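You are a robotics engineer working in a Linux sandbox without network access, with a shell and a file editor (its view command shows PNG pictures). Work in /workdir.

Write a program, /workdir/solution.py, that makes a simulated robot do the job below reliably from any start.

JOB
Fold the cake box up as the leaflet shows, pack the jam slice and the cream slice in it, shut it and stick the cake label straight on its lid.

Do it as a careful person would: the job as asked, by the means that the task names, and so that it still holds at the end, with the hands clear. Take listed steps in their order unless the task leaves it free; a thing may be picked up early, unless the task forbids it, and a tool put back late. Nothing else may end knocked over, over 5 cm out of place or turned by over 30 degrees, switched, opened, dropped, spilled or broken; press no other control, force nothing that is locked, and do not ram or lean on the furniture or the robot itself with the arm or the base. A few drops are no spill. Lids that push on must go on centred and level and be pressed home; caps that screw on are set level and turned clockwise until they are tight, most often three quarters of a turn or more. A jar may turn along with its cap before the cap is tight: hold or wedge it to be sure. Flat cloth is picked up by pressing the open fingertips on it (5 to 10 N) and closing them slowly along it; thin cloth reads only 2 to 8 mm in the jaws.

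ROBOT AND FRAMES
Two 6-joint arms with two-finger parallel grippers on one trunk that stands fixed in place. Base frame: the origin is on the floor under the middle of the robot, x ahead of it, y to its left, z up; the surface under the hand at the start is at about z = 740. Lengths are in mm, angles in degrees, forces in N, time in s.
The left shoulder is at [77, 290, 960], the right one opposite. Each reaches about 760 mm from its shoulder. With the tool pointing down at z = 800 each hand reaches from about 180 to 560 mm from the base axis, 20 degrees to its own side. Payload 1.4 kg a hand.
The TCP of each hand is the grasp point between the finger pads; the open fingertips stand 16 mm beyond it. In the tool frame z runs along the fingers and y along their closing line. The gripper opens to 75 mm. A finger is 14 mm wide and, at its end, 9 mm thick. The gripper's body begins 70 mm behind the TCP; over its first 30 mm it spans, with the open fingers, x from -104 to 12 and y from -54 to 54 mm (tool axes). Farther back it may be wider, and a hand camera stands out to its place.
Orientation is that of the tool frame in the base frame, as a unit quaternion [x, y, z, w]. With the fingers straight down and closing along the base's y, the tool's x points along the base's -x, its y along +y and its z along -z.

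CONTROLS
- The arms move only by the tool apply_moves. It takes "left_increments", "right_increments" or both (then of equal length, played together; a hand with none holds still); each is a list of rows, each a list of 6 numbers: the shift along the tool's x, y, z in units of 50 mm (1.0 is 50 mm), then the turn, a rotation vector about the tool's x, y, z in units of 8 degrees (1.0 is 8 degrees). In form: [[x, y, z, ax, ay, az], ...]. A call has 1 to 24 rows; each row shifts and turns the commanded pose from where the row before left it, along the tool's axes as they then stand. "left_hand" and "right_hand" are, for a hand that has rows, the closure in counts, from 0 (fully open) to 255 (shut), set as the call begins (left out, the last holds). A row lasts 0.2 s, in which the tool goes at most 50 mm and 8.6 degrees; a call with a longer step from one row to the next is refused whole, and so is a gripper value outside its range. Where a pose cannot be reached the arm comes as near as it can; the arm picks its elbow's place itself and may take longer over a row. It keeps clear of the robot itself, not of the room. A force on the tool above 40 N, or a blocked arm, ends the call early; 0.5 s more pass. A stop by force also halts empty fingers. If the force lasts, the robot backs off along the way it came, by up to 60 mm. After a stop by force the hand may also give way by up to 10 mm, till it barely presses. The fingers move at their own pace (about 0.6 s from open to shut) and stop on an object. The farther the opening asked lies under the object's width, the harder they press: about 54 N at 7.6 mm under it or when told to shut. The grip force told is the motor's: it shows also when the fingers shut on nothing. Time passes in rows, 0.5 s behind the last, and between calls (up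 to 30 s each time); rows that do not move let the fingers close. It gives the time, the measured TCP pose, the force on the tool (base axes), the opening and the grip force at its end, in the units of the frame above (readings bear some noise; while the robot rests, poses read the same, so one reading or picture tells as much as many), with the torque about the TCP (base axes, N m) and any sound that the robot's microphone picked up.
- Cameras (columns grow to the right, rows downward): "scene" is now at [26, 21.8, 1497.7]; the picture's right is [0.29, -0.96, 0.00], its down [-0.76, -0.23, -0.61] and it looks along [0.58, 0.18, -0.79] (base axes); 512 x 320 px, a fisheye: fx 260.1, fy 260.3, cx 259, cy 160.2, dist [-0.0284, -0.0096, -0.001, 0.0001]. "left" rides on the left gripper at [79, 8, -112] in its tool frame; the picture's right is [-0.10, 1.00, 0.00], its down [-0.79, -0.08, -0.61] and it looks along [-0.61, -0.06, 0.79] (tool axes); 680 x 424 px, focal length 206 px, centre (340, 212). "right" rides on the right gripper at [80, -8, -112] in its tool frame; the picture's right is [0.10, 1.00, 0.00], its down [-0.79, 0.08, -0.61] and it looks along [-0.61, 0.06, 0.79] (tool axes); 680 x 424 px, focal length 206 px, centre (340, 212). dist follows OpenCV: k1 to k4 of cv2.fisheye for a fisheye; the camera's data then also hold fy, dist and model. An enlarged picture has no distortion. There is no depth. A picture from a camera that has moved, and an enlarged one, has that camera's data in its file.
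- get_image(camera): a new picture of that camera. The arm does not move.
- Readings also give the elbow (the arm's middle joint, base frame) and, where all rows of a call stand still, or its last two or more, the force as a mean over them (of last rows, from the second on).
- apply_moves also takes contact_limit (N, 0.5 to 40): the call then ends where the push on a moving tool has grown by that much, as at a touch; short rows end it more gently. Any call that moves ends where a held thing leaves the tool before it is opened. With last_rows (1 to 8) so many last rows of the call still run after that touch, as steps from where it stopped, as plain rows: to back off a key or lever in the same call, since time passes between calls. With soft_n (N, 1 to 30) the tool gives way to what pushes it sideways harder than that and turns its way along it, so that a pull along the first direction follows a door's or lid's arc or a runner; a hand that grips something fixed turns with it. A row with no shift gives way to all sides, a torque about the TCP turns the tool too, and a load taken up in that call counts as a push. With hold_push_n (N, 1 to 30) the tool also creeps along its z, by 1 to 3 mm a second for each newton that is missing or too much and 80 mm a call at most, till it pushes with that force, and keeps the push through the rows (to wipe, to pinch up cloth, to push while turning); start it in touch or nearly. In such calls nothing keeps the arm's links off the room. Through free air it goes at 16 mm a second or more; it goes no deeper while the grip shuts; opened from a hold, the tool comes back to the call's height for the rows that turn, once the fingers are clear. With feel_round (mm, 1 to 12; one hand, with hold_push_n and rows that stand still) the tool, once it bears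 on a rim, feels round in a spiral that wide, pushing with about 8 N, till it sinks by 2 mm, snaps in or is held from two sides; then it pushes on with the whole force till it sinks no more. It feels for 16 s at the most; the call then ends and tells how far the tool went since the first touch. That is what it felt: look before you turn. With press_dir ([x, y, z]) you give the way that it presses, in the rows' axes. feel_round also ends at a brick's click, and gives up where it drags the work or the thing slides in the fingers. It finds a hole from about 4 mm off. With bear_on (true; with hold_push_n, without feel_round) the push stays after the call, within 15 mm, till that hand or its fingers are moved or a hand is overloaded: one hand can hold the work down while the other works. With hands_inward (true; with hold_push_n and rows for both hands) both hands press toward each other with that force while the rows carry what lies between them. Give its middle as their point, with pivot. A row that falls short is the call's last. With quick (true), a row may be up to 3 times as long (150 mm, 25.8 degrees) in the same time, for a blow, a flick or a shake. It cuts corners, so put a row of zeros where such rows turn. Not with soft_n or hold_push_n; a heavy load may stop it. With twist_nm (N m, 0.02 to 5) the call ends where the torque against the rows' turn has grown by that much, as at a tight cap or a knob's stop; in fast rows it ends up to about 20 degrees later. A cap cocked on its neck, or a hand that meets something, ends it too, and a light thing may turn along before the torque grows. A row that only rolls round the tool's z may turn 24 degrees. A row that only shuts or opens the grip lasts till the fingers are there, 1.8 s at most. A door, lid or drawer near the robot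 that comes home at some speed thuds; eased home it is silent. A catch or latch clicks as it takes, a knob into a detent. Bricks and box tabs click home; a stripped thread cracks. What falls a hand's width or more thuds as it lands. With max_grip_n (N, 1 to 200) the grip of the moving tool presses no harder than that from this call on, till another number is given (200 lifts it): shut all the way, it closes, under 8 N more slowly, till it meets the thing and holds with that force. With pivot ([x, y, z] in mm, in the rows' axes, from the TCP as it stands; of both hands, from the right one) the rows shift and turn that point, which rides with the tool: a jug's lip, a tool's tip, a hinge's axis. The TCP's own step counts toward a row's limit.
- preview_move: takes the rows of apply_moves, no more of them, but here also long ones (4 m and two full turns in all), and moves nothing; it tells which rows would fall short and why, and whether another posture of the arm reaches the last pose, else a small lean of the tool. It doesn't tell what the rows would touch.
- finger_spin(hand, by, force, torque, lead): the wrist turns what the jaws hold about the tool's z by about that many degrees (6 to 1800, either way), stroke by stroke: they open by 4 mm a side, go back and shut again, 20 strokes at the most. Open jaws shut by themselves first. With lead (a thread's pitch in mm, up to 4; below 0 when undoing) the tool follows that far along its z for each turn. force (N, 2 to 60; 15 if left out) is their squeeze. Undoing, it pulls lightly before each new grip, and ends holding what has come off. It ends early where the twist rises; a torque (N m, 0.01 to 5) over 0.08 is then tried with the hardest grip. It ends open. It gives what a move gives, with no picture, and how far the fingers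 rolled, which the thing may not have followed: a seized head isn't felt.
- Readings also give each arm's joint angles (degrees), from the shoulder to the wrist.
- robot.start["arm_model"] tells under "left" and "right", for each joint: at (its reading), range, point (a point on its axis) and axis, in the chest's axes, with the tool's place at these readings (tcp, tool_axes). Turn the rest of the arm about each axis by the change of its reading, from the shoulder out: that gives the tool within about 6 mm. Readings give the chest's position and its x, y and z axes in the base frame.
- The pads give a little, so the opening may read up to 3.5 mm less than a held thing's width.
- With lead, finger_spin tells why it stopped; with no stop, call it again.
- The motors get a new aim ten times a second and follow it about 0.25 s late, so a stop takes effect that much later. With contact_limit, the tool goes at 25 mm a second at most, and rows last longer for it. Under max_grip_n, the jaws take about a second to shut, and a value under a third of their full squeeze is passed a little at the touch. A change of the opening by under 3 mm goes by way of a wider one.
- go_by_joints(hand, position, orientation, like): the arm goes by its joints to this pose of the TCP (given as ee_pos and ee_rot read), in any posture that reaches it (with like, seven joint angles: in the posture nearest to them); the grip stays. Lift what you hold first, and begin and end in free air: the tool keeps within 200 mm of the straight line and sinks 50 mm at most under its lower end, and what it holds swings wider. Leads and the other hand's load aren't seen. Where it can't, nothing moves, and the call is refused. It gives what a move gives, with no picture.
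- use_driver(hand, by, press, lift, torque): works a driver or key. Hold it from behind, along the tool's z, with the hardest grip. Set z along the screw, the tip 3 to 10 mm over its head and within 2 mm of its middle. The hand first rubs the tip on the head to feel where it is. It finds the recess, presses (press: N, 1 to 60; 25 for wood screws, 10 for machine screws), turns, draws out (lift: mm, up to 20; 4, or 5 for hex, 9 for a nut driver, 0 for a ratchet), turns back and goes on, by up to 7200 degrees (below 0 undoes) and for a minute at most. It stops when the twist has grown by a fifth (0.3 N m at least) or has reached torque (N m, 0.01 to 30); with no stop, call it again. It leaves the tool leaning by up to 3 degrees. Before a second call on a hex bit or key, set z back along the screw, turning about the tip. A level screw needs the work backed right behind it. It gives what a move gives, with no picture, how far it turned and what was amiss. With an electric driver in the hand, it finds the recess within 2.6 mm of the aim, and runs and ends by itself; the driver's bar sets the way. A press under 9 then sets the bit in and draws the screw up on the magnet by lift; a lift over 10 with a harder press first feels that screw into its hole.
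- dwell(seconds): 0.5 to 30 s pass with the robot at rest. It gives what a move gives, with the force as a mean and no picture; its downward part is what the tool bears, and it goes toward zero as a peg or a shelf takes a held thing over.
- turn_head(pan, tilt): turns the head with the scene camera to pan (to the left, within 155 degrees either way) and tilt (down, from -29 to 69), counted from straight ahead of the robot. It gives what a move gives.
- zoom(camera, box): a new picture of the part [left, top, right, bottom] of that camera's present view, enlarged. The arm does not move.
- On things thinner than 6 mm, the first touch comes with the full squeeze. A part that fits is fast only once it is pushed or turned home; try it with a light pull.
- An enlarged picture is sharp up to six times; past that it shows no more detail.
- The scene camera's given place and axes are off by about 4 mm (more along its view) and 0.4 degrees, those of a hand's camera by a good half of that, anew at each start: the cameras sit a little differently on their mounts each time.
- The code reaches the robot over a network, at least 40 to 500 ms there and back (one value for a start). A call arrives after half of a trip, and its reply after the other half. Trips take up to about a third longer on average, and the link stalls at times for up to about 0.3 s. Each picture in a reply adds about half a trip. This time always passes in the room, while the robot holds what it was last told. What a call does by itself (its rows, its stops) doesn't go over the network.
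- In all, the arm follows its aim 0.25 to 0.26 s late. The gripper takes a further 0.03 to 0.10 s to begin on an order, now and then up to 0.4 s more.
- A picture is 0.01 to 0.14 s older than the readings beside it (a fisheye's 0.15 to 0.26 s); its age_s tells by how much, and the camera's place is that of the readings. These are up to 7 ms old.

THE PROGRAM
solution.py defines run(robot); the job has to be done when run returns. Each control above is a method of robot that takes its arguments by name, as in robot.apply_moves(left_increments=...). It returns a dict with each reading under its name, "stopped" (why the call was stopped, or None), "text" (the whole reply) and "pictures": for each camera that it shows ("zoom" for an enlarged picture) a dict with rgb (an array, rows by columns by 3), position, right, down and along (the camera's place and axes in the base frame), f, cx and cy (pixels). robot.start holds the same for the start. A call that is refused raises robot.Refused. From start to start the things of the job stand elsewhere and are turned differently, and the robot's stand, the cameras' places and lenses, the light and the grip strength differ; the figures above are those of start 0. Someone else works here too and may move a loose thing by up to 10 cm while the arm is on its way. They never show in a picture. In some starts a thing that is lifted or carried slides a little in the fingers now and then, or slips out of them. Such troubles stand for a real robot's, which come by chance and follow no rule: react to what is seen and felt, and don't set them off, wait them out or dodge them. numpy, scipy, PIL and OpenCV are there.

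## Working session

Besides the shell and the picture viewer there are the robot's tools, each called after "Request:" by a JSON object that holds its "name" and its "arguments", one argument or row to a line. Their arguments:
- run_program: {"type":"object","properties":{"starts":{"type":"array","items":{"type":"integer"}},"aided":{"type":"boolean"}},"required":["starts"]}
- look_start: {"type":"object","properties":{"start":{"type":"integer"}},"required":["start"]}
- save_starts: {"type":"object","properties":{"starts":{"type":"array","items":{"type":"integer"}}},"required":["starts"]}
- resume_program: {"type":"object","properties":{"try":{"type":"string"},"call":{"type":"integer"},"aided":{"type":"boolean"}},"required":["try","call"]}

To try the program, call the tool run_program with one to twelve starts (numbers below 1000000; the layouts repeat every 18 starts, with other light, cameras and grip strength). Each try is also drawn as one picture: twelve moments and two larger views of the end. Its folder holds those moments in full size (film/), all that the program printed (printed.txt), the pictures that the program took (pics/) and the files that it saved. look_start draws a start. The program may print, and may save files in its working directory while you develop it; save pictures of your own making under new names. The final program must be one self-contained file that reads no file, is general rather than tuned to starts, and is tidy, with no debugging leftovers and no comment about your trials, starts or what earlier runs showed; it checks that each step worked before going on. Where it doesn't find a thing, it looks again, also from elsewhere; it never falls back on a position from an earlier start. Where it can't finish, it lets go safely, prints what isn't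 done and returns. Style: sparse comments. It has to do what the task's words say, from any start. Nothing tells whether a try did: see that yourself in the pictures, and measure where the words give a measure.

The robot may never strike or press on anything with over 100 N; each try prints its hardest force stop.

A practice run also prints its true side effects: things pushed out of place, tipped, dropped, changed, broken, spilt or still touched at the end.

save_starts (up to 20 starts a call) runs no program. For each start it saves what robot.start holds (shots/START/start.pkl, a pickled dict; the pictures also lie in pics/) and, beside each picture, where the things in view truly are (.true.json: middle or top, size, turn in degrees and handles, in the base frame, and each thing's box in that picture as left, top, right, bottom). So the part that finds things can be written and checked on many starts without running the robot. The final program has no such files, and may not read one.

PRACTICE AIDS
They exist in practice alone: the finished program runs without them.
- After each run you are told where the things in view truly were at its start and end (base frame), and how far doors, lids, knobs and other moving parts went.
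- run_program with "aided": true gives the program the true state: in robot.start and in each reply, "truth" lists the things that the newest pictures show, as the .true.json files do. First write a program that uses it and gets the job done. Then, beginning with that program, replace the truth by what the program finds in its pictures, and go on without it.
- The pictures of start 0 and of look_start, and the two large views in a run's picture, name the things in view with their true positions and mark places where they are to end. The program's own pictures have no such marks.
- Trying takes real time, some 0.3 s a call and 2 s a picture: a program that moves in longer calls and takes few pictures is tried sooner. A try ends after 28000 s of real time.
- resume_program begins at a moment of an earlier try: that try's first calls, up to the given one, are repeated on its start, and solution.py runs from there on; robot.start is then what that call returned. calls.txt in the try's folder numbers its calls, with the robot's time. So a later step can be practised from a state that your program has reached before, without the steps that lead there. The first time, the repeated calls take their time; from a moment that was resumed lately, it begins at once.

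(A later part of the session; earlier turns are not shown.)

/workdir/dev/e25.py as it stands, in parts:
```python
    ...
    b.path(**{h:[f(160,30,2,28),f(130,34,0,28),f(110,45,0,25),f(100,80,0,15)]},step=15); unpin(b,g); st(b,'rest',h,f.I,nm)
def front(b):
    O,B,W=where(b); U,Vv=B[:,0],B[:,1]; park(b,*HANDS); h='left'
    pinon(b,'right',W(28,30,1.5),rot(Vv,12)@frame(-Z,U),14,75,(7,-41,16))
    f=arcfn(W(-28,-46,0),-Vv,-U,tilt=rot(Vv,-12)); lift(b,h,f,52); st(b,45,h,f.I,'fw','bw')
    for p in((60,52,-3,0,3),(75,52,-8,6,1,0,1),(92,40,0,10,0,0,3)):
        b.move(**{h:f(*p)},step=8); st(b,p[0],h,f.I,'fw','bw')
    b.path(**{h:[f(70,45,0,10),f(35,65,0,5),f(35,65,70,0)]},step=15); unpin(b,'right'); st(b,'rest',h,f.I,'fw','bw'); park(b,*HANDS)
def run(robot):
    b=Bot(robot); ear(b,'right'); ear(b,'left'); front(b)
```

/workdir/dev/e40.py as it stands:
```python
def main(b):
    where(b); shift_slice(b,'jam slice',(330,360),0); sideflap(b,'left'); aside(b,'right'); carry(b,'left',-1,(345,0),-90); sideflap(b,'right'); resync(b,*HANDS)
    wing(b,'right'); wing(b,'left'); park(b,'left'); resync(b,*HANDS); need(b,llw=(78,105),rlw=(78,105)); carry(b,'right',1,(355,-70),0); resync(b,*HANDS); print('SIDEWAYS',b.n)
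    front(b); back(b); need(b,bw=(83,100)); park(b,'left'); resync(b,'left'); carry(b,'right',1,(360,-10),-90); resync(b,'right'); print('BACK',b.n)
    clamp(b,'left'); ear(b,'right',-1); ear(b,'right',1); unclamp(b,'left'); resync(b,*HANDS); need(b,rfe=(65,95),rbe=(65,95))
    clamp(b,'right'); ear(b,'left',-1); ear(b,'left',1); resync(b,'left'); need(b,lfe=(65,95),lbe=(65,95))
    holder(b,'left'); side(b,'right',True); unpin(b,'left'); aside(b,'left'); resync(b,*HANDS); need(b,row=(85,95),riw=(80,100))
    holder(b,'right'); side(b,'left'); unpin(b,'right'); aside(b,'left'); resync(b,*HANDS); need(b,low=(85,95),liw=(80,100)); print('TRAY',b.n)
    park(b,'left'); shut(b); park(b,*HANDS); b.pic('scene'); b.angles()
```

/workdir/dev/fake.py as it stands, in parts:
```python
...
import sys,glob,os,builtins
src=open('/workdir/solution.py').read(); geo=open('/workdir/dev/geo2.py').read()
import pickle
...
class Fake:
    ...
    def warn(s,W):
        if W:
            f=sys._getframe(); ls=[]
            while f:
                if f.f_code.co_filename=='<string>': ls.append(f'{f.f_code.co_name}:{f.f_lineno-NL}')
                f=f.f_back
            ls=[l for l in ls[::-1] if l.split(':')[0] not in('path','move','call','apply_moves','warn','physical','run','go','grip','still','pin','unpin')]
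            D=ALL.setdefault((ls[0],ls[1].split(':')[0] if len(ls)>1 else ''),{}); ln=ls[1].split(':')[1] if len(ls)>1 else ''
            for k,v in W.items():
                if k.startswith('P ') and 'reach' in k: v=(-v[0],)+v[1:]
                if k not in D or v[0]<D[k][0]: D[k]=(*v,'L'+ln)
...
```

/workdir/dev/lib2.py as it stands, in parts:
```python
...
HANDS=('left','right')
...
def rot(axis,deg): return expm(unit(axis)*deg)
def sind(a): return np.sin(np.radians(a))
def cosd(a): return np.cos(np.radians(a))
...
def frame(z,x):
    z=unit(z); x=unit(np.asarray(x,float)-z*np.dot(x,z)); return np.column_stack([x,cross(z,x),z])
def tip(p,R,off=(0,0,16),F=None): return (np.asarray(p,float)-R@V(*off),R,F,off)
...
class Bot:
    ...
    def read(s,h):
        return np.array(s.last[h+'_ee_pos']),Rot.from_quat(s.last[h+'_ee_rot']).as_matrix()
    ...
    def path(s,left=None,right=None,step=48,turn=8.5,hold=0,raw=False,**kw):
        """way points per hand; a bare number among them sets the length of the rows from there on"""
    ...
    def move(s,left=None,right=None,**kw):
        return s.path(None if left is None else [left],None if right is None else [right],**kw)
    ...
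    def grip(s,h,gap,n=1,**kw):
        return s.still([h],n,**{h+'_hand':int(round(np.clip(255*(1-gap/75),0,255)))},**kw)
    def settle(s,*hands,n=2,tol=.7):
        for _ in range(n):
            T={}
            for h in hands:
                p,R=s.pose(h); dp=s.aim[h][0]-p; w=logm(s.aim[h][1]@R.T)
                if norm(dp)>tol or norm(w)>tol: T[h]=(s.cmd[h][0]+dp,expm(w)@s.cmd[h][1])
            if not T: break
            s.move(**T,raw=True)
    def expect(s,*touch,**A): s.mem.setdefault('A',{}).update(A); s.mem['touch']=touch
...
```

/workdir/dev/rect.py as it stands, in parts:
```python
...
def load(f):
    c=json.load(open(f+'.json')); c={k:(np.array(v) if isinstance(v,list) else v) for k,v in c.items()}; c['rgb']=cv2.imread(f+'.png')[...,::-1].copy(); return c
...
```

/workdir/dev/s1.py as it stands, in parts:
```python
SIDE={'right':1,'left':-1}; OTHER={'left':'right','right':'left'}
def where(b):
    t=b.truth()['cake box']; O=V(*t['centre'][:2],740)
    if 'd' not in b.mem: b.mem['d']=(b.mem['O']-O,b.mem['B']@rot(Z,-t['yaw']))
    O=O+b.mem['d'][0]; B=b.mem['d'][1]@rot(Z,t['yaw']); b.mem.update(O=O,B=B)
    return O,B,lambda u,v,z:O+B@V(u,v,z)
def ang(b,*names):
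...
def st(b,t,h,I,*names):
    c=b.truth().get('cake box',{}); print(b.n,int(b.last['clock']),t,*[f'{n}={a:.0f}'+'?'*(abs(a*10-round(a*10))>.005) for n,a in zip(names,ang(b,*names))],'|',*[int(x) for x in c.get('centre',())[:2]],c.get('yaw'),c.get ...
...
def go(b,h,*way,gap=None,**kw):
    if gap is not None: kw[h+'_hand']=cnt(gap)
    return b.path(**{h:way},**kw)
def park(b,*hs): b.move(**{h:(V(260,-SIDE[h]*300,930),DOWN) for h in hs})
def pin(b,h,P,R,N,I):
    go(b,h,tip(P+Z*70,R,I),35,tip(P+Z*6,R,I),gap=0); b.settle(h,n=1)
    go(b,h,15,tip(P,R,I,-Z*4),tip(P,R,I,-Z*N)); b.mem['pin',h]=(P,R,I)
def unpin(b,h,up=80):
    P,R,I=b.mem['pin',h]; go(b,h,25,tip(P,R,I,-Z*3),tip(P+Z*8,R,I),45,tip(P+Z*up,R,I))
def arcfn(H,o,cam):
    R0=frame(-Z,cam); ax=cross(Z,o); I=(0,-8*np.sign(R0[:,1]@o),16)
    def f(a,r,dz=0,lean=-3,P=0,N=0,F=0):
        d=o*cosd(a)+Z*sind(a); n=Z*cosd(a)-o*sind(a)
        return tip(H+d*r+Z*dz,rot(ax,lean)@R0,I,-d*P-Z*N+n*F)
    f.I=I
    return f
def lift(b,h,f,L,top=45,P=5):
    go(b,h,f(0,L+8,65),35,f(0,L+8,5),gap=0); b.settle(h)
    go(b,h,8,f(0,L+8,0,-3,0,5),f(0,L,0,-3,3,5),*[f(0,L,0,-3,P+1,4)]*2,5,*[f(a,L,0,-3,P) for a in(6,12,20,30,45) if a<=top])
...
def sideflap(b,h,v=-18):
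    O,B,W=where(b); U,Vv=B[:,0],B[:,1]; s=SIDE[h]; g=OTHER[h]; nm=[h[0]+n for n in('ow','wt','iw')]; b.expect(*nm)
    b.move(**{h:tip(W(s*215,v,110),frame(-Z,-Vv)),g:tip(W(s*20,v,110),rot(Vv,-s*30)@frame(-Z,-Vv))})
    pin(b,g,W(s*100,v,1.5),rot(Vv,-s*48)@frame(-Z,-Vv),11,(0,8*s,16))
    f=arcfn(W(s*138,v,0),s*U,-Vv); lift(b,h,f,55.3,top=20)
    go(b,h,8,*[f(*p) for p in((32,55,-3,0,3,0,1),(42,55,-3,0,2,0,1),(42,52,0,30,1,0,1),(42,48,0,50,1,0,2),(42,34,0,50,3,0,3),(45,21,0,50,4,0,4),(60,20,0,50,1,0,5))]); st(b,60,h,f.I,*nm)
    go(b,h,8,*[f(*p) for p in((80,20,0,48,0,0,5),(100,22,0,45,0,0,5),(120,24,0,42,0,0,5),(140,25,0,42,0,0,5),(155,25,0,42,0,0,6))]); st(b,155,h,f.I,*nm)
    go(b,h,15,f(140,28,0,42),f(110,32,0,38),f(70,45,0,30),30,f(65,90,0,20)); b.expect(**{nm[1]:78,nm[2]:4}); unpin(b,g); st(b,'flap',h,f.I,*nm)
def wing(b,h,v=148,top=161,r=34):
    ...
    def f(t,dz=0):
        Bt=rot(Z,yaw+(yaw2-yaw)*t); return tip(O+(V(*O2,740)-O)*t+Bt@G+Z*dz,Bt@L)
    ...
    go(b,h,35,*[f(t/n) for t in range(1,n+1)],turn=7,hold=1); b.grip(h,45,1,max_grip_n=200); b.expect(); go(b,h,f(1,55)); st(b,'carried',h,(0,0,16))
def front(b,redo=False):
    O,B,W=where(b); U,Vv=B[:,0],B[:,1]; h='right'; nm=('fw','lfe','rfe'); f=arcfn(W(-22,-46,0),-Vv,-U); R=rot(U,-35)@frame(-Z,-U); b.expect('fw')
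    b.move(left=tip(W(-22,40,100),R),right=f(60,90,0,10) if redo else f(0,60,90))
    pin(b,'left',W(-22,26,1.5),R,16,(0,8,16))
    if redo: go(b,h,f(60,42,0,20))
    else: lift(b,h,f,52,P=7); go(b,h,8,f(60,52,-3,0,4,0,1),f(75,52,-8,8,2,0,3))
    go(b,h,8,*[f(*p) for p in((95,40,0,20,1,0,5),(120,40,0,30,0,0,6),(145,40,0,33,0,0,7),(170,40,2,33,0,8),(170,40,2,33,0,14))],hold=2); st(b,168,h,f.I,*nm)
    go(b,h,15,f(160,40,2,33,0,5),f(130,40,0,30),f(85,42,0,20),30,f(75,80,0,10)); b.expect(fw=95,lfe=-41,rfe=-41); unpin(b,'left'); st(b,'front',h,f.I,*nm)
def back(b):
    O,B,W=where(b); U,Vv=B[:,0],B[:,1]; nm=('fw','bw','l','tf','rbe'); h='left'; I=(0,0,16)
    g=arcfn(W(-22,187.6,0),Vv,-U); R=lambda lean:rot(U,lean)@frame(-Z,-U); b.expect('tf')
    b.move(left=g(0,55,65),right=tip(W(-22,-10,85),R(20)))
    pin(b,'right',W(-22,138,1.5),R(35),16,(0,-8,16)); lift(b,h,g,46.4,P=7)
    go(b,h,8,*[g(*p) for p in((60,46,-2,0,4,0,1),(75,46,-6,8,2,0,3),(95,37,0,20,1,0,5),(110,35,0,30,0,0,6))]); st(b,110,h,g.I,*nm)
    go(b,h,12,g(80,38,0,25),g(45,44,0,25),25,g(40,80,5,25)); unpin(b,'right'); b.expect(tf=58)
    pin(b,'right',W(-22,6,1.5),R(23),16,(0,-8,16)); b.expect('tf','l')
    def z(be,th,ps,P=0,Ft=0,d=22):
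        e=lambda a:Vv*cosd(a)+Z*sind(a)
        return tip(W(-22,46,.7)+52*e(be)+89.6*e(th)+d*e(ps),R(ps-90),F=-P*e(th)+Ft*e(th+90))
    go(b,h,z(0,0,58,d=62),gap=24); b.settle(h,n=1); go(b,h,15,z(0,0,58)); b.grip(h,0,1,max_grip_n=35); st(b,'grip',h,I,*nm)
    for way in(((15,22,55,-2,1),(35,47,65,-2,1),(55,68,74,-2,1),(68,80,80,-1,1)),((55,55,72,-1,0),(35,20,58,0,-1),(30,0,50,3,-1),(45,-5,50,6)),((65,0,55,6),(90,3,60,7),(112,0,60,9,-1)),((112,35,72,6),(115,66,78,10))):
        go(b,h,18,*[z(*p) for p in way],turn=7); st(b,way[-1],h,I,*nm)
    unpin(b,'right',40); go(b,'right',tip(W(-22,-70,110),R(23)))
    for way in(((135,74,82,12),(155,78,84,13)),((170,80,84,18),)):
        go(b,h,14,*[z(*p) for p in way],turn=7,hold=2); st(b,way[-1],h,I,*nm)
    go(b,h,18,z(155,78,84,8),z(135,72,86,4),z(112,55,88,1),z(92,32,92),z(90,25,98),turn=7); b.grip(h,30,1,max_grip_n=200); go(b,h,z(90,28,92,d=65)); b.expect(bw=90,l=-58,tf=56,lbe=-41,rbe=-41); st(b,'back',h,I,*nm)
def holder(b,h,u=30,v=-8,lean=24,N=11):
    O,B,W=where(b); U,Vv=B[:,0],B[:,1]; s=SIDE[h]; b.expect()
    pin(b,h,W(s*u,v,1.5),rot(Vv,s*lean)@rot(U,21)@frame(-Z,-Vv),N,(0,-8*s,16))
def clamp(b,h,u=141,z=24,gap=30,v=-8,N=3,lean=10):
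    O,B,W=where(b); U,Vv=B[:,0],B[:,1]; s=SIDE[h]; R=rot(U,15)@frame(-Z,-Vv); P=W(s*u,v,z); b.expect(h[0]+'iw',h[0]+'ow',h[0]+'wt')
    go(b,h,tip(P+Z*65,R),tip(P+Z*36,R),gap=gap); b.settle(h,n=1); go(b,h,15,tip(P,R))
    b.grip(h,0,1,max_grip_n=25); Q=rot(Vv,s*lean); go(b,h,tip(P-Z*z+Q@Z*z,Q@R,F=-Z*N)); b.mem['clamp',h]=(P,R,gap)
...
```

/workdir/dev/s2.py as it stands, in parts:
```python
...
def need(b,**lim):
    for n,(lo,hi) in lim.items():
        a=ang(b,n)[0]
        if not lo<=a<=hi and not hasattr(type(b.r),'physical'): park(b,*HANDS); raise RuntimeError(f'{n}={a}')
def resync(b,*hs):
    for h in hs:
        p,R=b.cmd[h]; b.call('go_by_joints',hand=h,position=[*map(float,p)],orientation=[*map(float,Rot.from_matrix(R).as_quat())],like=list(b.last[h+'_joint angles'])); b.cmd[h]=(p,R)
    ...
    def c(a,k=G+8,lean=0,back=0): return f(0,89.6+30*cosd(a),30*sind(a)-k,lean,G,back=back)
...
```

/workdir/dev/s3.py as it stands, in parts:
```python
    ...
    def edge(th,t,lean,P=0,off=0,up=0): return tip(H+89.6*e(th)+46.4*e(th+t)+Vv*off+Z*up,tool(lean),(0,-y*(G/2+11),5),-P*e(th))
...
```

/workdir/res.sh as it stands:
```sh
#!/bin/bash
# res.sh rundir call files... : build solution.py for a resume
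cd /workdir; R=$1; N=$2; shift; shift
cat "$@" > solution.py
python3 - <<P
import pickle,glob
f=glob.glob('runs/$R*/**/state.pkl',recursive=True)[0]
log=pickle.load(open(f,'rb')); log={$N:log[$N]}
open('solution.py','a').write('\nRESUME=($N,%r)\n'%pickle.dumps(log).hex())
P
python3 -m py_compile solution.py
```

```bash
cd /workdir
python3 - <<'E'
import re
s=open('dev/s1.py').read()
a=s.index("    go(b,h,8,*[f(*p) for p in((32,55"); z=s.index("    go(b,h,15,f(140,28,0,42)")
s=s[:a]+'''    for way in(((30,55,-3,0,3),(38,55,-3,0,1.5,0,.5),(40,52,0,30,0,0,.5),(42,47,0,52,0,0,.5)),((42,34,0,52,1),(44,18,0,52,1.5)),((60,19,0,52,-1,0,1.5),(80,22,0,50,-1.5,0,2.5)),
               ((100,25,0,46,-1.5,0,3),(120,27,0,42,-1.5,0,3)),((140,27,0,42,-1,0,4),(155,25,0,42,0,0,6))):
        go(b,h,8,*[f(*p) for p in way]); st(b,way[-1][0],h,f.I,*nm)
'''+s[z:]
a=s.index("    pin(b,'right',W(-22,6,1.5)"); z=s.index("def holder(")
s=s[:a]+'''    P0,R0,I0=W(-30,-17,1.5),R(24),(0,-8,16); b.expect('fw',tf=58); pin(b,'right',P0,R0,17,I0); b.expect('tf','l',fw=68,lfe=-12,rfe=-12)
    e=lambda a:Vv*cosd(a)+Z*sind(a)
    def z(be,th,ps,P=0,Ft=0,d=22): return tip(W(-22,46,.7)+52*e(be)+89.6*e(th)+d*e(ps),R(ps-90),F=-P*e(th)+Ft*e(th+90))
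    def both(way,step=18,**kw):
        T=[z(*p) for p in way]; b.path(left=[step,*T],right=[tip(P0,R0,I0,-Z*17-Vv*(t[2]@Vv)*.6) for t in T],turn=7,**kw); b.expect('tf','l','fw',bw=min(way[-1][0],162),l=way[-1][1]-way[-1][0],tf=way[-1][2]-way[-1][1]); st(b,way[-1],h,I,*nm)
    go(b,h,z(0,0,58,d=62),gap=24); b.settle(h,n=1); go(b,h,15,z(0,0,58)); b.grip(h,0,1,max_grip_n=35); st(b,'grip',h,I,*nm)
    for way in(((15,22,60,-2,1),(35,47,72,-2,1),(55,68,86,-2,1),(68,80,96,-1,1)),((55,55,80,-1,0),(35,20,62,0,-1),(30,0,50,3,-1),(45,-5,50,6)),((65,0,55,6),(90,8,60,7,-1),(112,22,66,8,-1)),((135,40,74,9,-1),(155,50,78,11,-1))): both(way)
    both(((170,56,80,17,-1),),hold=2)
    both(((155,50,80,7),(135,40,84,4),(112,25,90,2),(95,10,98,2))); b.grip(h,30,1,max_grip_n=200); go(b,h,z(92,20,92,d=65)); b.expect('fw',bw=90,l=-58,tf=50,lbe=-41,rbe=-41); unpin(b,'right'); b.expect(fw=80); st(b,'back',h,I,*nm)
'''+s[z:]
open('dev/s1.py','w').write(s)
E
./res.sh 035 26 dev/lib2.py dev/card.py dev/s1.py dev/s2.py dev/s3.py dev/e40.py; time python3 dev/fake.py 035 26
```

```text
main:389 back | r>bw 0,up9,0,L256;
main:390 ear | r>rfe 0,up25,0,L273; r>riw 2,up40,0,L273; r>l -1,up21,3,L277;
main:391 ear | l>lfe 0,up25,0,L273; l>liw 2,up40,0,L273; l>l -1,up21,3,L277;
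main:392 holder | l>llw 2,up92,0,L259;
main:392  | l>llw 2,up92,0,L;
main:393 holder | r>rlw 2,up92,0,L259;
main:393  | r>rlw 2,up92,0,L;
main:394 shut | l>llw -3,up92,0,L376;
dry run done
real	1m35.522s
user	1m15.661s
sys	0m12.776s
```

Request:
{"name": "resume_program", "arguments": {
  "try": "035_start3",
  "call": 26,
  "aided": true
}}

```text
start 3: the program crashed; ended at 247 s after 123 calls; force stops 0; side effects: none; picture: runs/071_start3/film.png
truly, at the start (base frame, mm): cake box middle [407.0, -41.0, 741.0], turned -89.0 degrees; jam slice middle [354.0, 199.0, 753.0], turned -63.0 degrees; cake box inside top [411.0, -41.0, 742.0], turned -89.0 degrees; cream slice middle [621.0, 228.0, 753.0], turned -139.0 degrees; cake label middle [468.0, -371.0, 815.0], turned -108.0 degrees; cake box right front ear middle [339.0, -145.0, 741.0], turned to -0.0 degrees (shut 90.0, open 0.0); cake box left front ear middle [335.0, 61.0, 741.0], turned to -0.0 degrees (shut 90.0, open 0.0); cake box right outer wall middle [409.0, -153.0, 741.0], turned to -0.0 degrees (shut 90.0, open 0.0); cake box right wall top middle [409.0, -181.0, 741.0], turned to -0.0 degrees (shut 90.0, open 0.0); cake box front wall middle [335.0, -42.0, 741.0], turned to 0.0 degrees (shut 90.0, open 0.0); cake box right inner wall middle [410.0, -209.0, 741.0], turned to -0.0 degrees (shut 90.0, open 0.0); cake box left outer wall middle [405.0, 71.0, 741.0], turned to -0.0 degrees (shut 90.0, open 0.0); cake box left wall top middle [405.0, 99.0, 741.0], turned to -0.0 degrees (shut 90.0, open 0.0); cake box left inner wall middle [404.0, 127.0, 741.0], turned to -0.0 degrees (shut 90.0, open 0.0); cake box right back ear middle [479.0, -143.0, 741.0], turned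 to 0.0 degrees (shut 90.0, open 0.0); cake box left back ear middle [475.0, 63.0, 741.0], turned to 0.0 degrees (shut 90.0, open 0.0)
truly, at the end (base frame, mm): cake box middle [357.0, -100.0, 741.0], turned -2.0 degrees; jam slice middle [335.0, 356.0, 753.0], turned -1.0 degrees; cake box inside top [357.0, -96.0, 742.0], turned -2.0 degrees; cream slice middle [621.0, 228.0, 753.0], turned -139.0 degrees; cake label middle [468.0, -371.0, 815.0], turned -108.0 degrees; cake box left front ear middle [256.0, -156.0, 764.0], turned to -34.5 degrees (shut 90.0, open 0.0); cake box front wall middle [356.0, -148.0, 767.0], turned to 85.4 degrees (shut 90.0, open 0.0); cake box left inner wall middle [214.0, -96.0, 771.0], turned to 7.9 degrees (shut 90.0, open 0.0); cake box left outer wall middle [245.0, -97.0, 741.0], turned to 0.7 degrees (shut 90.0, open 0.0); cake box left wall top middle [219.0, -96.0, 744.0], turned to 72.3 degrees (shut 90.0, open 0.0); cake box tuck flap middle [362.0, 50.0, 849.0], turned to 6.9 degrees (shut 90.0, open 0.0); cake box right front ear middle [455.0, -162.0, 764.0], turned to -33.4 degrees (shut 90.0, open 0.0); label feeder middle [513.0, -386.0, 777.0], turned -108.0 degrees; cake box left lid wing middle [283.0, 5.0, 799.0], turned to 89.6 degrees (shut 90.0, open 0.0); cake box left back ear middle [257.0, -27.0, 745.0], turned to 1.1 degrees (shut 90.0, open 0.0); cake box lid middle [361.0, 19.0, 788.0], turned to 51.4 degrees (shut 90.0, open 0.0)
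truly, parts that move: cake box right front ear turns from 90 (shut) to 0 (open) degrees: -0 at the start, -69 to 0.2 on the way, -33.4 at the end; cake box left front ear turns from 90 (shut) to 0 (open) degrees: -0 at the start, -69 to 0.2 on the way, -34.5 at the end; cake box right outer wall turns from 90 (shut) to 0 (open) degrees: -0 at the start, -0 to 0.2 on the way, 0 at the end; cake box right wall top turns from 90 (shut) to 0 (open) degrees: -0 at the start, -0 to 131.1 on the way, 70.7 at the end; cake box front wall turns from 90 (shut) to 0 (open) degrees: 0 at the start, 0 to 161.9 on the way, 85.4 at the end; cake box right inner wall turns from 90 (shut) to 0 (open) degrees: -0 at the start, -0 to 23.7 on the way, 8.9 at the end; cake box left outer wall turns from 90 (shut) to 0 (open) degrees: -0 at the start, -0 to 1.5 on the way, 0.7 at the end; cake box left wall top turns from 90 (shut) to 0 (open) degrees: -0 at the start, -0 to 142.3 on the way, 72.3 at the end
| 346 6 -90.0  [119 -18  25] [-1  1  2]
69 110 155 row=0 rwt=131 riw=12 | 346 5 -90.0  [113 -18  16] [ -1   3 -10]
71 114 flap row=0 rwt=70 riw=8 | 345 0 -90.0  [176 -22  79] [0 7 2]
82 132 161 rlw=158 l=0 | 344 0 -90.0  [ 49 147  15] [-2 12 -4]
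83 133 4.679095201091256 rlw=172 l=0 | 344 0 -90.0  [ 50 147  11] [-1  5 -5]
85 137 wing rlw=90 l=0 | 345 0 -90.0  [ 98 148  72] [-1  3  0]
94 153 161 llw=159 l=0 | 345 0 -90.0  [-50 144  14] [ 2  7 -4]
95 154 4.337424702278581 llw=172 l=0 | 345 0 -90.0  [-50 144  11] [ 1  3 -4]
97 158 wing llw=90 l=0 | 345 0 -90.0  [-97 149  70] [2 6 2]
107 174 carried | 360 -75 -1.0  [143  -1  83] [-45 -26 -11]
SIDEWAYS 109
119 195 168 fw=162 lfe=-69 rfe=-69 | 359 -74 -1.0  [-21  -5  15] [ -2   1 -17]
121 199 front fw=85 lfe=-34 rfe=-34 | 360 -75 -2.0  [-24 -68  77] [1 2 0]
130 214 110 fw=85 bw=0 l=0 tf=123 rbe=0 | 360 -75 -1.0  [-21 164  36] [-3  0 -1]
139 227 grip fw=80 bw=-0 l=-0 tf=58 rbe=0? | 360 -75 -2.0  [-20 200  20] [-1 -1  0]
140 230 (68, 80, 96, -1, 1) fw=83 bw=60 l=12 tf=20 rbe=0? | 360 -75 -1.0 4 [-21  85 165] [ 4 -7  2]
141 234 (45, -5, 50, 6) fw=82 bw=10 l=-1 tf=44 rbe=0? | 360 -75 -1.0  [-21 196  44] [  0 -10  -1]
142 235 (112, 22, 66, 8, -1) fw=128 bw=25 l=11 tf=34 rbe=0? | 359 -110 -2.0  [-20 135  98] [  0 -11  -5]
143 237 (155, 50, 78, 11, -1) fw=128 bw=0 l=109 tf=-34 rbe=0? | 359 -110 -2.0  [-20  40 109] [ 6 -7 -3]
144 238 (170, 56, 80, 17, -1) fw=128 bw=20 l=112 tf=-61 rbe=0? | 359 -110 -2.0  [-19   7 108] [ 3 -4 -9]
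145 240 (95, 10, 98, 2) fw=128 bw=0 l=51 tf=44 rbe=0? | 359 -110 -2.0  [-20 117  95] [ 3 -3 -2]
148 245 back fw=86 bw=9 l=51 tf=7 rbe=0? | 357 -100 -2.0  [-20 126 145] [-3  3  0]
Traceback (most recent call last):
  File "solution.py", line 139, in run
    try: main(b)
         ~~~~^^^
  File "solution.py", line 389, in main
    front(b); back(b); need(b,bw=(83,100)); park(b,'left'); resync(b,'left'); carry(b,'right',1,(360,-10),-90); resync(b,'right'); print('BACK',b.n)
                       ~~~~^^^^^^^^^^^^^^^
  File "solution.py", line 333, in need
    if not lo<=a<=hi and not hasattr(type(b.r),'physical'): park(b,*HANDS); raise RuntimeError(f'{n}={a}')
                                                                            ^^^^^^^^^^^^^^^^^^^^^^^^^^^^^^
RuntimeError: bw=9.2
```

```bash
cd /workdir; head -42 runs/071*/printed.txt | cut -c1-150
```

```text
42 67 42 low=0 lwt=26 liw=18 | 407 -41 -89.0  [-178  -19   37] [ 2  8 -6]
43 69 44 low=0 lwt=18 liw=20 | 408 -46 -90.0  [-157  -20   14] [ 5  2 -4]
44 71 80 low=0 lwt=47 liw=22 | 408 -46 -90.0  [-143  -20   24] [3 6 0]
45 72 120 low=0 lwt=104 liw=19 | 408 -46 -90.0  [-121  -20   24] [2 4 1]
46 74 155 low=0 lwt=142 liw=7 | 408 -46 -90.0  [-114  -21   16] [ 3  4 -9]
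48 77 flap low=0 lwt=73 liw=8 | 407 -41 -89.0  [-177  -20   77] [1 5 3]
56 90 carried | 345 -2 -90.0  [-141   -2   80] [-1 -1  2]
65 104 42 row=0 rwt=22 riw=17 | 345 -2 -90.0  [180 -19  33] [-4  3 -5]
66 106 44 row=0 rwt=17 riw=20 | 346 6 -90.0  [154 -18  12] [-3 -1 -3]
67 107 80 row=0 rwt=47 riw=24 | 346 6 -90.0  [140 -18  24] [-3 -5  2]
68 109 120 row=0 rwt=97 riw=20 | 346 6 -90.0  [119 -18  25] [-1  1  2]
69 110 155 row=0 rwt=131 riw=12 | 346 5 -90.0  [113 -18  16] [ -1   3 -10]
71 114 flap row=0 rwt=70 riw=8 | 345 0 -90.0  [176 -22  79] [0 7 2]
82 132 161 rlw=158 l=0 | 344 0 -90.0  [ 49 147  15] [-2 12 -4]
83 133 4.679095201091256 rlw=172 l=0 | 344 0 -90.0  [ 50 147  11] [-1  5 -5]
85 137 wing rlw=90 l=0 | 345 0 -90.0  [ 98 148  72] [-1  3  0]
94 153 161 llw=159 l=0 | 345 0 -90.0  [-50 144  14] [ 2  7 -4]
95 154 4.337424702278581 llw=172 l=0 | 345 0 -90.0  [-50 144  11] [ 1  3 -4]
97 158 wing llw=90 l=0 | 345 0 -90.0  [-97 149  70] [2 6 2]
107 174 carried | 360 -75 -1.0  [143  -1  83] [-45 -26 -11]
SIDEWAYS 109
119 195 168 fw=162 lfe=-69 rfe=-69 | 359 -74 -1.0  [-21  -5  15] [ -2   1 -17]
121 199 front fw=85 lfe=-34 rfe=-34 | 360 -75 -2.0  [-24 -68  77] [1 2 0]
130 214 110 fw=85 bw=0 l=0 tf=123 rbe=0 | 360 -75 -1.0  [-21 164  36] [-3  0 -1]
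139 227 grip fw=80 bw=-0 l=-0 tf=58 rbe=0? | 360 -75 -2.0  [-20 200  20] [-1 -1  0]
140 230 (68, 80, 96, -1, 1) fw=83 bw=60 l=12 tf=20 rbe=0? | 360 -75 -1.0 4 [-21  85 165] [ 4 -7  2]
141 234 (45, -5, 50, 6) fw=82 bw=10 l=-1 tf=44 rbe=0? | 360 -75 -1.0  [-21 196  44] [  0 -10  -1]
142 235 (112, 22, 66, 8, -1) fw=128 bw=25 l=11 tf=34 rbe=0? | 359 -110 -2.0  [-20 135  98] [  0 -11  -5]
143 237 (155, 50, 78, 11, -1) fw=128 bw=0 l=109 tf=-34 rbe=0? | 359 -110 -2.0  [-20  40 109] [ 6 -7 -3]
144 238 (170, 56, 80, 17, -1) fw=128 bw=20 l=112 tf=-61 rbe=0? | 359 -110 -2.0  [-19   7 108] [ 3 -4 -9]
145 240 (95, 10, 98, 2) fw=128 bw=0 l=51 tf=44 rbe=0? | 359 -110 -2.0  [-20 117  95] [ 3 -3 -2]
148 245 back fw=86 bw=9 l=51 tf=7 rbe=0? | 357 -100 -2.0  [-20 126 145] [-3  3  0]
Traceback (most recent call last):
  File "solution.py", line 139, in run
    try: main(b)
         ~~~~^^^
  File "solution.py", line 389, in main
    front(b); back(b); need(b,bw=(83,100)); park(b,'left'); resync(b,'left'); carry(b,'right',1,(360,-10),-90); resync(b,'right'); print('BACK',b.n)
```

```bash
cd /workdir
python3 - <<'E'
s=open('dev/s1.py').read()
a=s.index("def front("); z=s.index("def holder(")
s=s[:a]+'''def front(b):
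    O,B,W=where(b); U,Vv=B[:,0],B[:,1]; h='right'; nm=('fw','lfe','rfe'); f=arcfn(W(-22,-46,0),-Vv,-U); R=rot(U,-35)@frame(-Z,-U); b.expect('fw')
    b.move(left=tip(W(-22,40,100),R),right=f(0,60,90))
    pin(b,'left',W(-22,22,1.5),R,16,(0,8,16)); lift(b,h,f,52,P=7); go(b,h,8,f(60,52,-3,0,4,0,1),f(75,52,-6,8,2,0,2)); st(b,75,h,f.I,*nm)
    go(b,h,15,f(50,56,0,10),f(35,62,0,10),30,f(50,100,0,10)); b.expect(fw=42); unpin(b,'left'); st(b,'front',h,f.I,*nm)
def front2(b,u=-32,a0=40):
    O,B,W=where(b); U,Vv=B[:,0],B[:,1]; h='right'; nm=('fw','lfe','rfe','bw','l'); f=arcfn(W(u,-46,0),-Vv,-U); R=rot(U,-9)@frame(-Z,-U); b.expect('fw')
    b.move(left=tip(W(u,14,110),R),right=f(a0-12,75,10,48))
    pin(b,'left',W(u,24,1.5),R,16,(0,8,16)); st(b,'pin','left',(0,8,16),*nm)
    go(b,h,15,f(a0-12,52,0,48),8,f(a0,44,0,48,0,0,1),*[f(*p) for p in((65,41,0,48,0,0,3),(95,40,0,48,0,0,5),(120,40,0,48,0,0,6))]); st(b,120,h,f.I,*nm)
    go(b,h,8,*[f(*p) for p in((145,40,0,46,0,0,7),(170,40,6,44,0,8),(170,40,6,44,0,14))],hold=2); st(b,168,h,f.I,*nm)
    go(b,h,15,f(160,40,6,44,0,5),f(130,40,0,46),f(85,42,0,46),30,f(75,80,0,40)); b.expect(fw=88,lfe=-36,rfe=-36); unpin(b,'left',110); st(b,'front',h,f.I,*nm)
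def back(b):
    O,B,W=where(b); U,Vv=B[:,0],B[:,1]; nm=('fw','bw','l','tf','rbe'); h='left'; I=(0,0,16)
    g=arcfn(W(-22,187.6,0),Vv,-U); R=lambda lean:rot(U,lean)@frame(-Z,-U); b.expect('tf')
    b.move(left=g(0,55,65),right=tip(W(-22,-10,85),R(20)))
    pin(b,'right',W(-22,138,1.5),R(35),16,(0,-8,16)); lift(b,h,g,46.4,P=7)
    go(b,h,8,*[g(*p) for p in((60,46,-2,0,4,0,1),(75,46,-6,8,2,0,3),(95,37,0,20,1,0,5),(110,35,0,30,0,0,6))]); st(b,110,h,g.I,*nm)
    go(b,h,12,g(80,38,0,25),g(45,44,0,25),25,g(40,80,5,25)); unpin(b,'right'); b.expect(tf=58)
    P0,R0,I0=W(-26,-16,1.5),R(33),(0,-8,16); pin(b,'right',P0,R0,18,I0); b.expect('tf','l')
    e=lambda a:Vv*cosd(a)+Z*sind(a)
    def z(be,th,ps,P=0,Ft=0,d=22): return tip(W(-22,46,.7)+52*e(be)+89.6*e(th)+d*e(ps),R(ps-90),F=-P*e(th)+Ft*e(th+90))
    def both(way,step=18,**kw):
        T=[z(*p) for p in way]; b.path(left=[step,*T],right=[tip(P0,R0,I0,-Z*18-Vv*(t[2]@Vv)*.5) for t in T],turn=7,**kw); b.expect('tf','l',bw=min(way[-1][0],162),l=way[-1][1]-way[-1][0],tf=way[-1][2]-way[-1][1]); st(b,way[-1],h,I,*nm)
    go(b,h,z(0,0,58,d=62),gap=24); b.settle(h,n=1); go(b,h,15,z(0,0,58)); b.grip(h,0,1,max_grip_n=35); st(b,'grip',h,I,*nm)
    for way in(((15,22,60,-2,1),(35,47,72,-2,1),(58,70,88,-2,1),(80,90,100,-1,1)),((65,65,82,-1,0),(45,35,55,0,-1),(35,12,36,2,-1)),((48,2,36,5),),((65,0,45,6),(90,8,55,7,-1),(112,22,66,8,-1)),((135,40,74,9,-1),(155,50,78,11,-1))): both(way)
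    both(((170,56,80,17,-1),),hold=2)
    both(((155,50,80,7),(135,40,84,4),(112,22,92,2),(95,4,100,2))); b.grip(h,30,1,max_grip_n=200); go(b,h,z(92,15,92,d=65)); b.expect(bw=88,l=-58,tf=50,lbe=-36,rbe=-36); unpin(b,'right'); st(b,'back',h,I,*nm)
'''+s[z:]
open('dev/s1.py','w').write(s)
s=open('dev/e40.py').read()
s=s.replace("front(b); back(b); need(b,bw=(83,100)); park(b,'left');","front(b); back(b); need(b,bw=(80,100)); resync(b,*HANDS); print('BW',b.n); front2(b); need(b,fw=(82,100)); park(b,'left');")
s=s.replace("where(b); shift_slice","where(b)\n    if b.n<50: start(b)\n    rest(b)\ndef start(b):\n    shift_slice").replace("print('SIDEWAYS',b.n)\n","print('SIDEWAYS',b.n)\ndef rest(b):\n")
open('dev/e40.py','w').write(s); print(s)
E
./res.sh 071 109 dev/lib2.py dev/card.py dev/s1.py dev/s2.py dev/s3.py dev/e40.py; sed -i 's/^def rest(b):$/def rest(b):/' solution.py; cp solution.py /tmp/sol_full.py; python3 - <<'E'
s=open('/workdir/solution.py').read()
a=s.index("    clamp(b,'left'); ear"); z=s.index("RESUME=(",a)
open('/workdir/solution.py','w').write(s[:a]+s[z:])
E
time python3 dev/fake.py 071 109; cp /tmp/sol_full.py solution.py
```

```text
def main(b):
    where(b)
    if b.n<50: start(b)
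    rest(b)
def start(b):
    shift_slice(b,'jam slice',(330,360),0); sideflap(b,'left'); aside(b,'right'); carry(b,'left',-1,(345,0),-90); sideflap(b,'right'); resync(b,*HANDS)
    wing(b,'right'); wing(b,'left'); park(b,'left'); resync(b,*HANDS); need(b,llw=(78,105),rlw=(78,105)); carry(b,'right',1,(355,-70),0); resync(b,*HANDS); print('SIDEWAYS',b.n)
def rest(b):
    front(b); back(b); need(b,bw=(80,100)); resync(b,*HANDS); print('BW',b.n); front2(b); need(b,fw=(82,100)); park(b,'left'); resync(b,'left'); carry(b,'right',1,(360,-10),-90); resync(b,'right'); print('BACK',b.n)
    clamp(b,'left'); ear(b,'right',-1); ear(b,'right',1); unclamp(b,'left'); resync(b,*HANDS); need(b,rfe=(65,95),rbe=(65,95))
    clamp(b,'right'); ear(b,'left',-1); ear(b,'left',1); resync(b,'left'); need(b,lfe=(65,95),lbe=(65,95))
    holder(b,'left'); side(b,'right',True); unpin(b,'left'); aside(b,'left'); resync(b,*HANDS); need(b,row=(85,95),riw=(80,100))
    holder(b,'right'); side(b,'left'); unpin(b,'right'); aside(b,'left'); resync(b,*HANDS); need(b,low=(85,95),liw=(80,100)); print('TRAY',b.n)
    park(b,'left'); shut(b); park(b,*HANDS); b.pic('scene'); b.angles()

main:393 rest | P left reach -29,3,L398; left reach -18.4,14,[48,54,40,88,95,48],L398; r>bw 2,up9,0,L398; l>tf 1,up9,0,L398; l>bw 0,up52,0,L398; l>l 0,up56,0,L398;
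dry run done
real	0m23.254s
user	0m19.934s
sys	0m3.078s
```

```bash
cd /workdir; sed -i "s/not in('path','move',/not in('main','path','move',/" dev/fake.py; python3 - <<'E'
s=open('dev/s1.py').read()
s=s.replace("d*e(ps),R(ps-90),F=-P*e(th)+Ft*e(th+90))","d*e(ps),rot(U,ps-90)@rot(Vv,-15)@frame(-Z,-U),F=-P*e(th)+Ft*e(th+90))").replace("(80,90,100,-1,1)","(78,88,96,-1,1)")
open('dev/s1.py','w').write(s)
E
./res.sh 071 109 dev/lib2.py dev/card.py dev/s1.py dev/s2.py dev/s3.py dev/e40.py; cp solution.py /tmp/sol_full.py; python3 - <<'E'
s=open('/workdir/solution.py').read()
a=s.index("    clamp(b,'left'); ear"); z=s.index("RESUME=(",a)
open('/workdir/solution.py','w').write(s[:a]+s[z:])
E
time python3 dev/fake.py 071 109; cp /tmp/sol_full.py solution.py
```

```text
rest:398 back | r>bw 2,up9,0,L260;
rest:398 front2 | l>tf 0,up9,0,L240; l>bw 0,up52,0,L241; l>l 0,up56,0,L241;
rest:398 park | l>tf 1,up9,0,L186;
dry run done
real	0m23.322s
user	0m20.519s
sys	0m2.992s
```

```bash
cd /workdir; python3 - <<'E'
s=open('dev/s1.py').read()
s=s.replace("    b.move(left=tip(W(u,14,110),R),right=f(a0-12,75,10,48))\n","    over=[tip(W(u-30,v,z),rot(Vv,-12)@R) for v,z in((120,170),(40,165))]; b.path(left=[*over,tip(W(u,14,105),R)],right=[f(a0-12,75,10,48)])\n")
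s=s.replace("unpin(b,'left',110); st(b,'front',h,f.I,*nm)","unpin(b,'left',105); go(b,'left',*over[::-1]); st(b,'front',h,f.I,*nm)")
open('dev/s1.py','w').write(s)
E
./res.sh 071 109 dev/lib2.py dev/card.py dev/s1.py dev/s2.py dev/s3.py dev/e40.py; cp solution.py /tmp/sol_full.py; python3 - <<'E'
s=open('/workdir/solution.py').read()
a=s.index("    clamp(b,'left'); ear"); z=s.index("RESUME=(",a)
open('/workdir/solution.py','w').write(s[:a]+s[z:])
E
time python3 dev/fake.py 071 109; cp /tmp/sol_full.py solution.py
```

```text
rest:398 back | r>bw 2,up9,0,L260;
rest:398 front2 | l>bw 0,up52,0,L241; l>l 0,up56,0,L241;
dry run done
real	0m25.256s
user	0m22.387s
sys	0m2.867s
```

Request:
{"name": "resume_program", "arguments": {
  "try": "071_start3",
  "call": 109,
  "aided": true
}}

```text
start 3: the program crashed; ended at 179 s after 1 calls; force stops 0; side effects: none; picture: runs/072_start3/film.png
truly, at the start (base frame, mm): cake box middle [407.0, -41.0, 741.0], turned -89.0 degrees; jam slice middle [354.0, 199.0, 753.0], turned -63.0 degrees; cake box inside top [411.0, -41.0, 742.0], turned -89.0 degrees; cream slice middle [621.0, 228.0, 753.0], turned -139.0 degrees; cake label middle [468.0, -371.0, 815.0], turned -108.0 degrees; cake box right front ear middle [339.0, -145.0, 741.0], turned to -0.0 degrees (shut 90.0, open 0.0); cake box left front ear middle [335.0, 61.0, 741.0], turned to -0.0 degrees (shut 90.0, open 0.0); cake box right outer wall middle [409.0, -153.0, 741.0], turned to -0.0 degrees (shut 90.0, open 0.0); cake box right wall top middle [409.0, -181.0, 741.0], turned to -0.0 degrees (shut 90.0, open 0.0); cake box front wall middle [335.0, -42.0, 741.0], turned to 0.0 degrees (shut 90.0, open 0.0); cake box right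 inner wall middle [410.0, -209.0, 741.0], turned to -0.0 degrees (shut 90.0, open 0.0); cake box left outer wall middle [405.0, 71.0, 741.0], turned to -0.0 degrees (shut 90.0, open 0.0); cake box left wall top middle [405.0, 99.0, 741.0], turned to -0.0 degrees (shut 90.0, open 0.0); cake box left inner wall middle [404.0, 127.0, 741.0], turned to -0.0 degrees (shut 90.0, open 0.0); cake box right back ear middle [479.0, -143.0, 741.0], turned to 0.0 degrees (shut 90.0, open 0.0); cake box left back ear middle [475.0, 63.0, 741.0], turned to 0.0 degrees (shut 90.0, open 0.0)
truly, at the end (base frame, mm): cake box middle [335.0, 13.0, 741.0], turned -81.0 degrees; jam slice middle [336.0, 357.0, 753.0], turned -1.0 degrees; cake box inside top [339.0, 13.0, 742.0], turned -81.0 degrees; cream slice middle [621.0, 228.0, 753.0], turned -139.0 degrees; cake label middle [468.0, -371.0, 815.0], turned -108.0 degrees; cake box front wall middle [264.0, 1.0, 741.0], turned to 0.2 degrees (shut 90.0, open 0.0); cake box left inner wall middle [313.0, 154.0, 771.0], turned to 6.2 degrees (shut 90.0, open 0.0); cake box right front ear middle [282.0, -100.0, 741.0], turned to 0.1 degrees (shut 90.0, open 0.0); cake box right outer wall middle [353.0, -98.0, 741.0], turned to 0.0 degrees (shut 90.0, open 0.0); cake box back wall middle [406.0, 24.0, 741.0], turned to -0.0 degrees (shut 90.0, open 0.0); cake box left wall top middle [313.0, 149.0, 743.0], turned to 74.7 degrees (shut 90.0, open 0.0); cake box left outer wall middle [317.0, 123.0, 741.0], turned to 0.0 degrees (shut 90.0, open 0.0); cake box left back ear middle [388.0, 126.0, 741.0], turned to 0.2 degrees (shut 90.0, open 0.0); cake box right wall top middle [357.0, -126.0, 741.0], turned to 0.4 degrees (shut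 90.0, open 0.0); cake box right back ear middle [421.0, -78.0, 741.0], turned to 0.2 degrees (shut 90.0, open 0.0); cake box left front ear middle [250.0, 103.0, 741.0], turned to 0.1 degrees (shut 90.0, open 0.0)
truly, parts that move: cake box right front ear turns from 90 (shut) to 0 (open) degrees: -0 at the start, -0 to 0.1 on the way, 0.1 at the end; cake box left front ear turns from 90 (shut) to 0 (open) degrees: -0 at the start, -0 to 0.1 on the way, 0.1 at the end; cake box right outer wall turns from 90 (shut) to 0 (open) degrees: -0 at the start, -0 to -0 on the way, 0 at the end; cake box right wall top turns from 90 (shut) to 0 (open) degrees: -0 at the start, -0 to 7.8 on the way, 0.4 at the end; cake box front wall turns from 90 (shut) to 0 (open) degrees: 0 at the start, 0 to 0.2 on the way, 0.2 at the end; cake box right inner wall turns from 90 (shut) to 0 (open) degrees: -0 at the start, -0.1 to 7.8 on the way, -0.1 at the end; cake box left outer wall turns from 90 (shut) to 0 (open) degrees: -0 at the start, -0 to 0.1 on the way, 0 at the end; cake box left wall top turns from 90 (shut) to 0 (open) degrees: -0 at the start, -0 to 145.6 on the way, 74.7 at the end
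  [110] ['left hand out of reach, approached as far as the arm can: row 14 (row 14: the arm would meet the other arm; short by 4.0 mm and 1.0 degrees)']
Traceback (most recent call last):
  File "solution.py", line 139, in run
    try: main(b)
         ~~~~^^^
  File "solution.py", line 393, in main
    rest(b)
    ~~~~^^^
  File "solution.py", line 398, in rest
    front(b); back(b); need(b,bw=(80,100)); resync(b,*HANDS); print('BW',b.n); front2(b); need(b,fw=(82,100)); park(b,'left'); resync(b,'left'); carry(b,'right',1,(360,-10),-90); resync(b,'right'); print('BACK',b.n)
    ~~~~~^^^
  File "solution.py", line 235, in front
    b.move(left=tip(W(-22,40,100),R),right=f(0,60,90))
    ~~~~~~^^^^^^^^^^^^^^^^^^^^^^^^^^^^^^^^^^^^^^^^^^^^
  File "solution.py", line 108, in move
    return s.path(None if left is None else [left],None if right is None else [right],**kw)
           ~~~~~~^^^^^^^^^^^^^^^^^^^^^^^^^^^^^^^^^^^^^^^^^^^^^^^^^^^^^^^^^^^^^^^^^^^^^^^^^^
  File "solution.py", line 105, in path
    if r['stopped'] or 'out of reach' in r['text']: raise RuntimeError('cut short')
                                                    ^^^^^^^^^^^^^^^^^^^^^^^^^^^^^^^
RuntimeError: cut short
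```

```bash
cd /workdir; cat dev/rect.py | head -30; python3 - <<'E'
import sys; sys.path.insert(0,'dev')
from rect import *
import glob
ims=[]
for r in ['070_start0','070_start4','070_start7','070_start14','070_start16','070_start1']:
    f=sorted(glob.glob(f'runs/{r}/pics/*_scene.png'))[0]; c=load(f[:-4]); ims.append(cv2.resize(c['rgb'][...,::-1],None,fx=1.25,fy=1.25,interpolation=cv2.INTER_CUBIC))
cv2.imwrite('pics/m.png',np.vstack([np.hstack(ims[i:i+3]) for i in(0,3)]))
E
ls runs/070_start0/pics
```

```text
import sys; sys.path.insert(0,'dev')
from lib0 import *
import json
def load(f):
    c=json.load(open(f+'.json')); c={k:(np.array(v) if isinstance(v,list) else v) for k,v in c.items()}; c['rgb']=cv2.imread(f+'.png')[...,::-1].copy(); return c
if __name__=='__main__':
    S=4; us=np.arange(-10,210,1/S); vs=np.arange(250,-110,-1/S); U,V=np.meshgrid(us,vs)
    a=np.radians(-92.2); P=np.array([346,-60,741.5])+U[...,None]*[np.cos(a),np.sin(a),0]+V[...,None]*[-np.sin(a),np.cos(a),0]
    out=np.zeros(U.shape+(3,),np.uint8)
    for n in(8,11,10):
        c=load(f'runs/004_start8/pics/{n:03d}_zoom'); uv=proj(c,P).astype(np.float32)
        im=cv2.remap(c['rgb'],uv[...,0]-.5,uv[...,1]-.5,cv2.INTER_CUBIC); ok=(uv>2).all(-1)&(uv<509).all(-1); out[ok]=im[ok]
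    out=out[...,::-1].copy()
    for u in range(0,210,20):
        for v in range(-100,250,20): cv2.drawMarker(out,((u+10)*S,(250-v)*S),(255,0,0),cv2.MARKER_CROSS,7)
        cv2.putText(out,str(u),((u+10)*S-10,12),0,.45,(0,255,255))
    for v in range(-100,250,20): cv2.putText(out,str(v),(0,(250-v)*S+4),0,.45,(0,255,255))
    cv2.imwrite('pics/rect.png',out)
000_left.json
000_left.png
000_right.json
000_right.png
000_scene.json
000_scene.png
003_scene.json
003_scene.png
005_right.json
005_right.png
008_right.json
008_right.png
010_right.json
010_right.png
013_right.json
013_right.png
015_right.json
015_right.png
019_left.json
019_left.png
022_left.json
022_left.png
024_left.json
024_left.png
027_left.json
027_left.png
029_left.json
029_left.png
032_scene.json
032_scene.png
033_zoom.json
033_zoom.png
034_zoom.json
034_zoom.png
035_zoom.json
035_zoom.png
036_scene.json
036_scene.png
```

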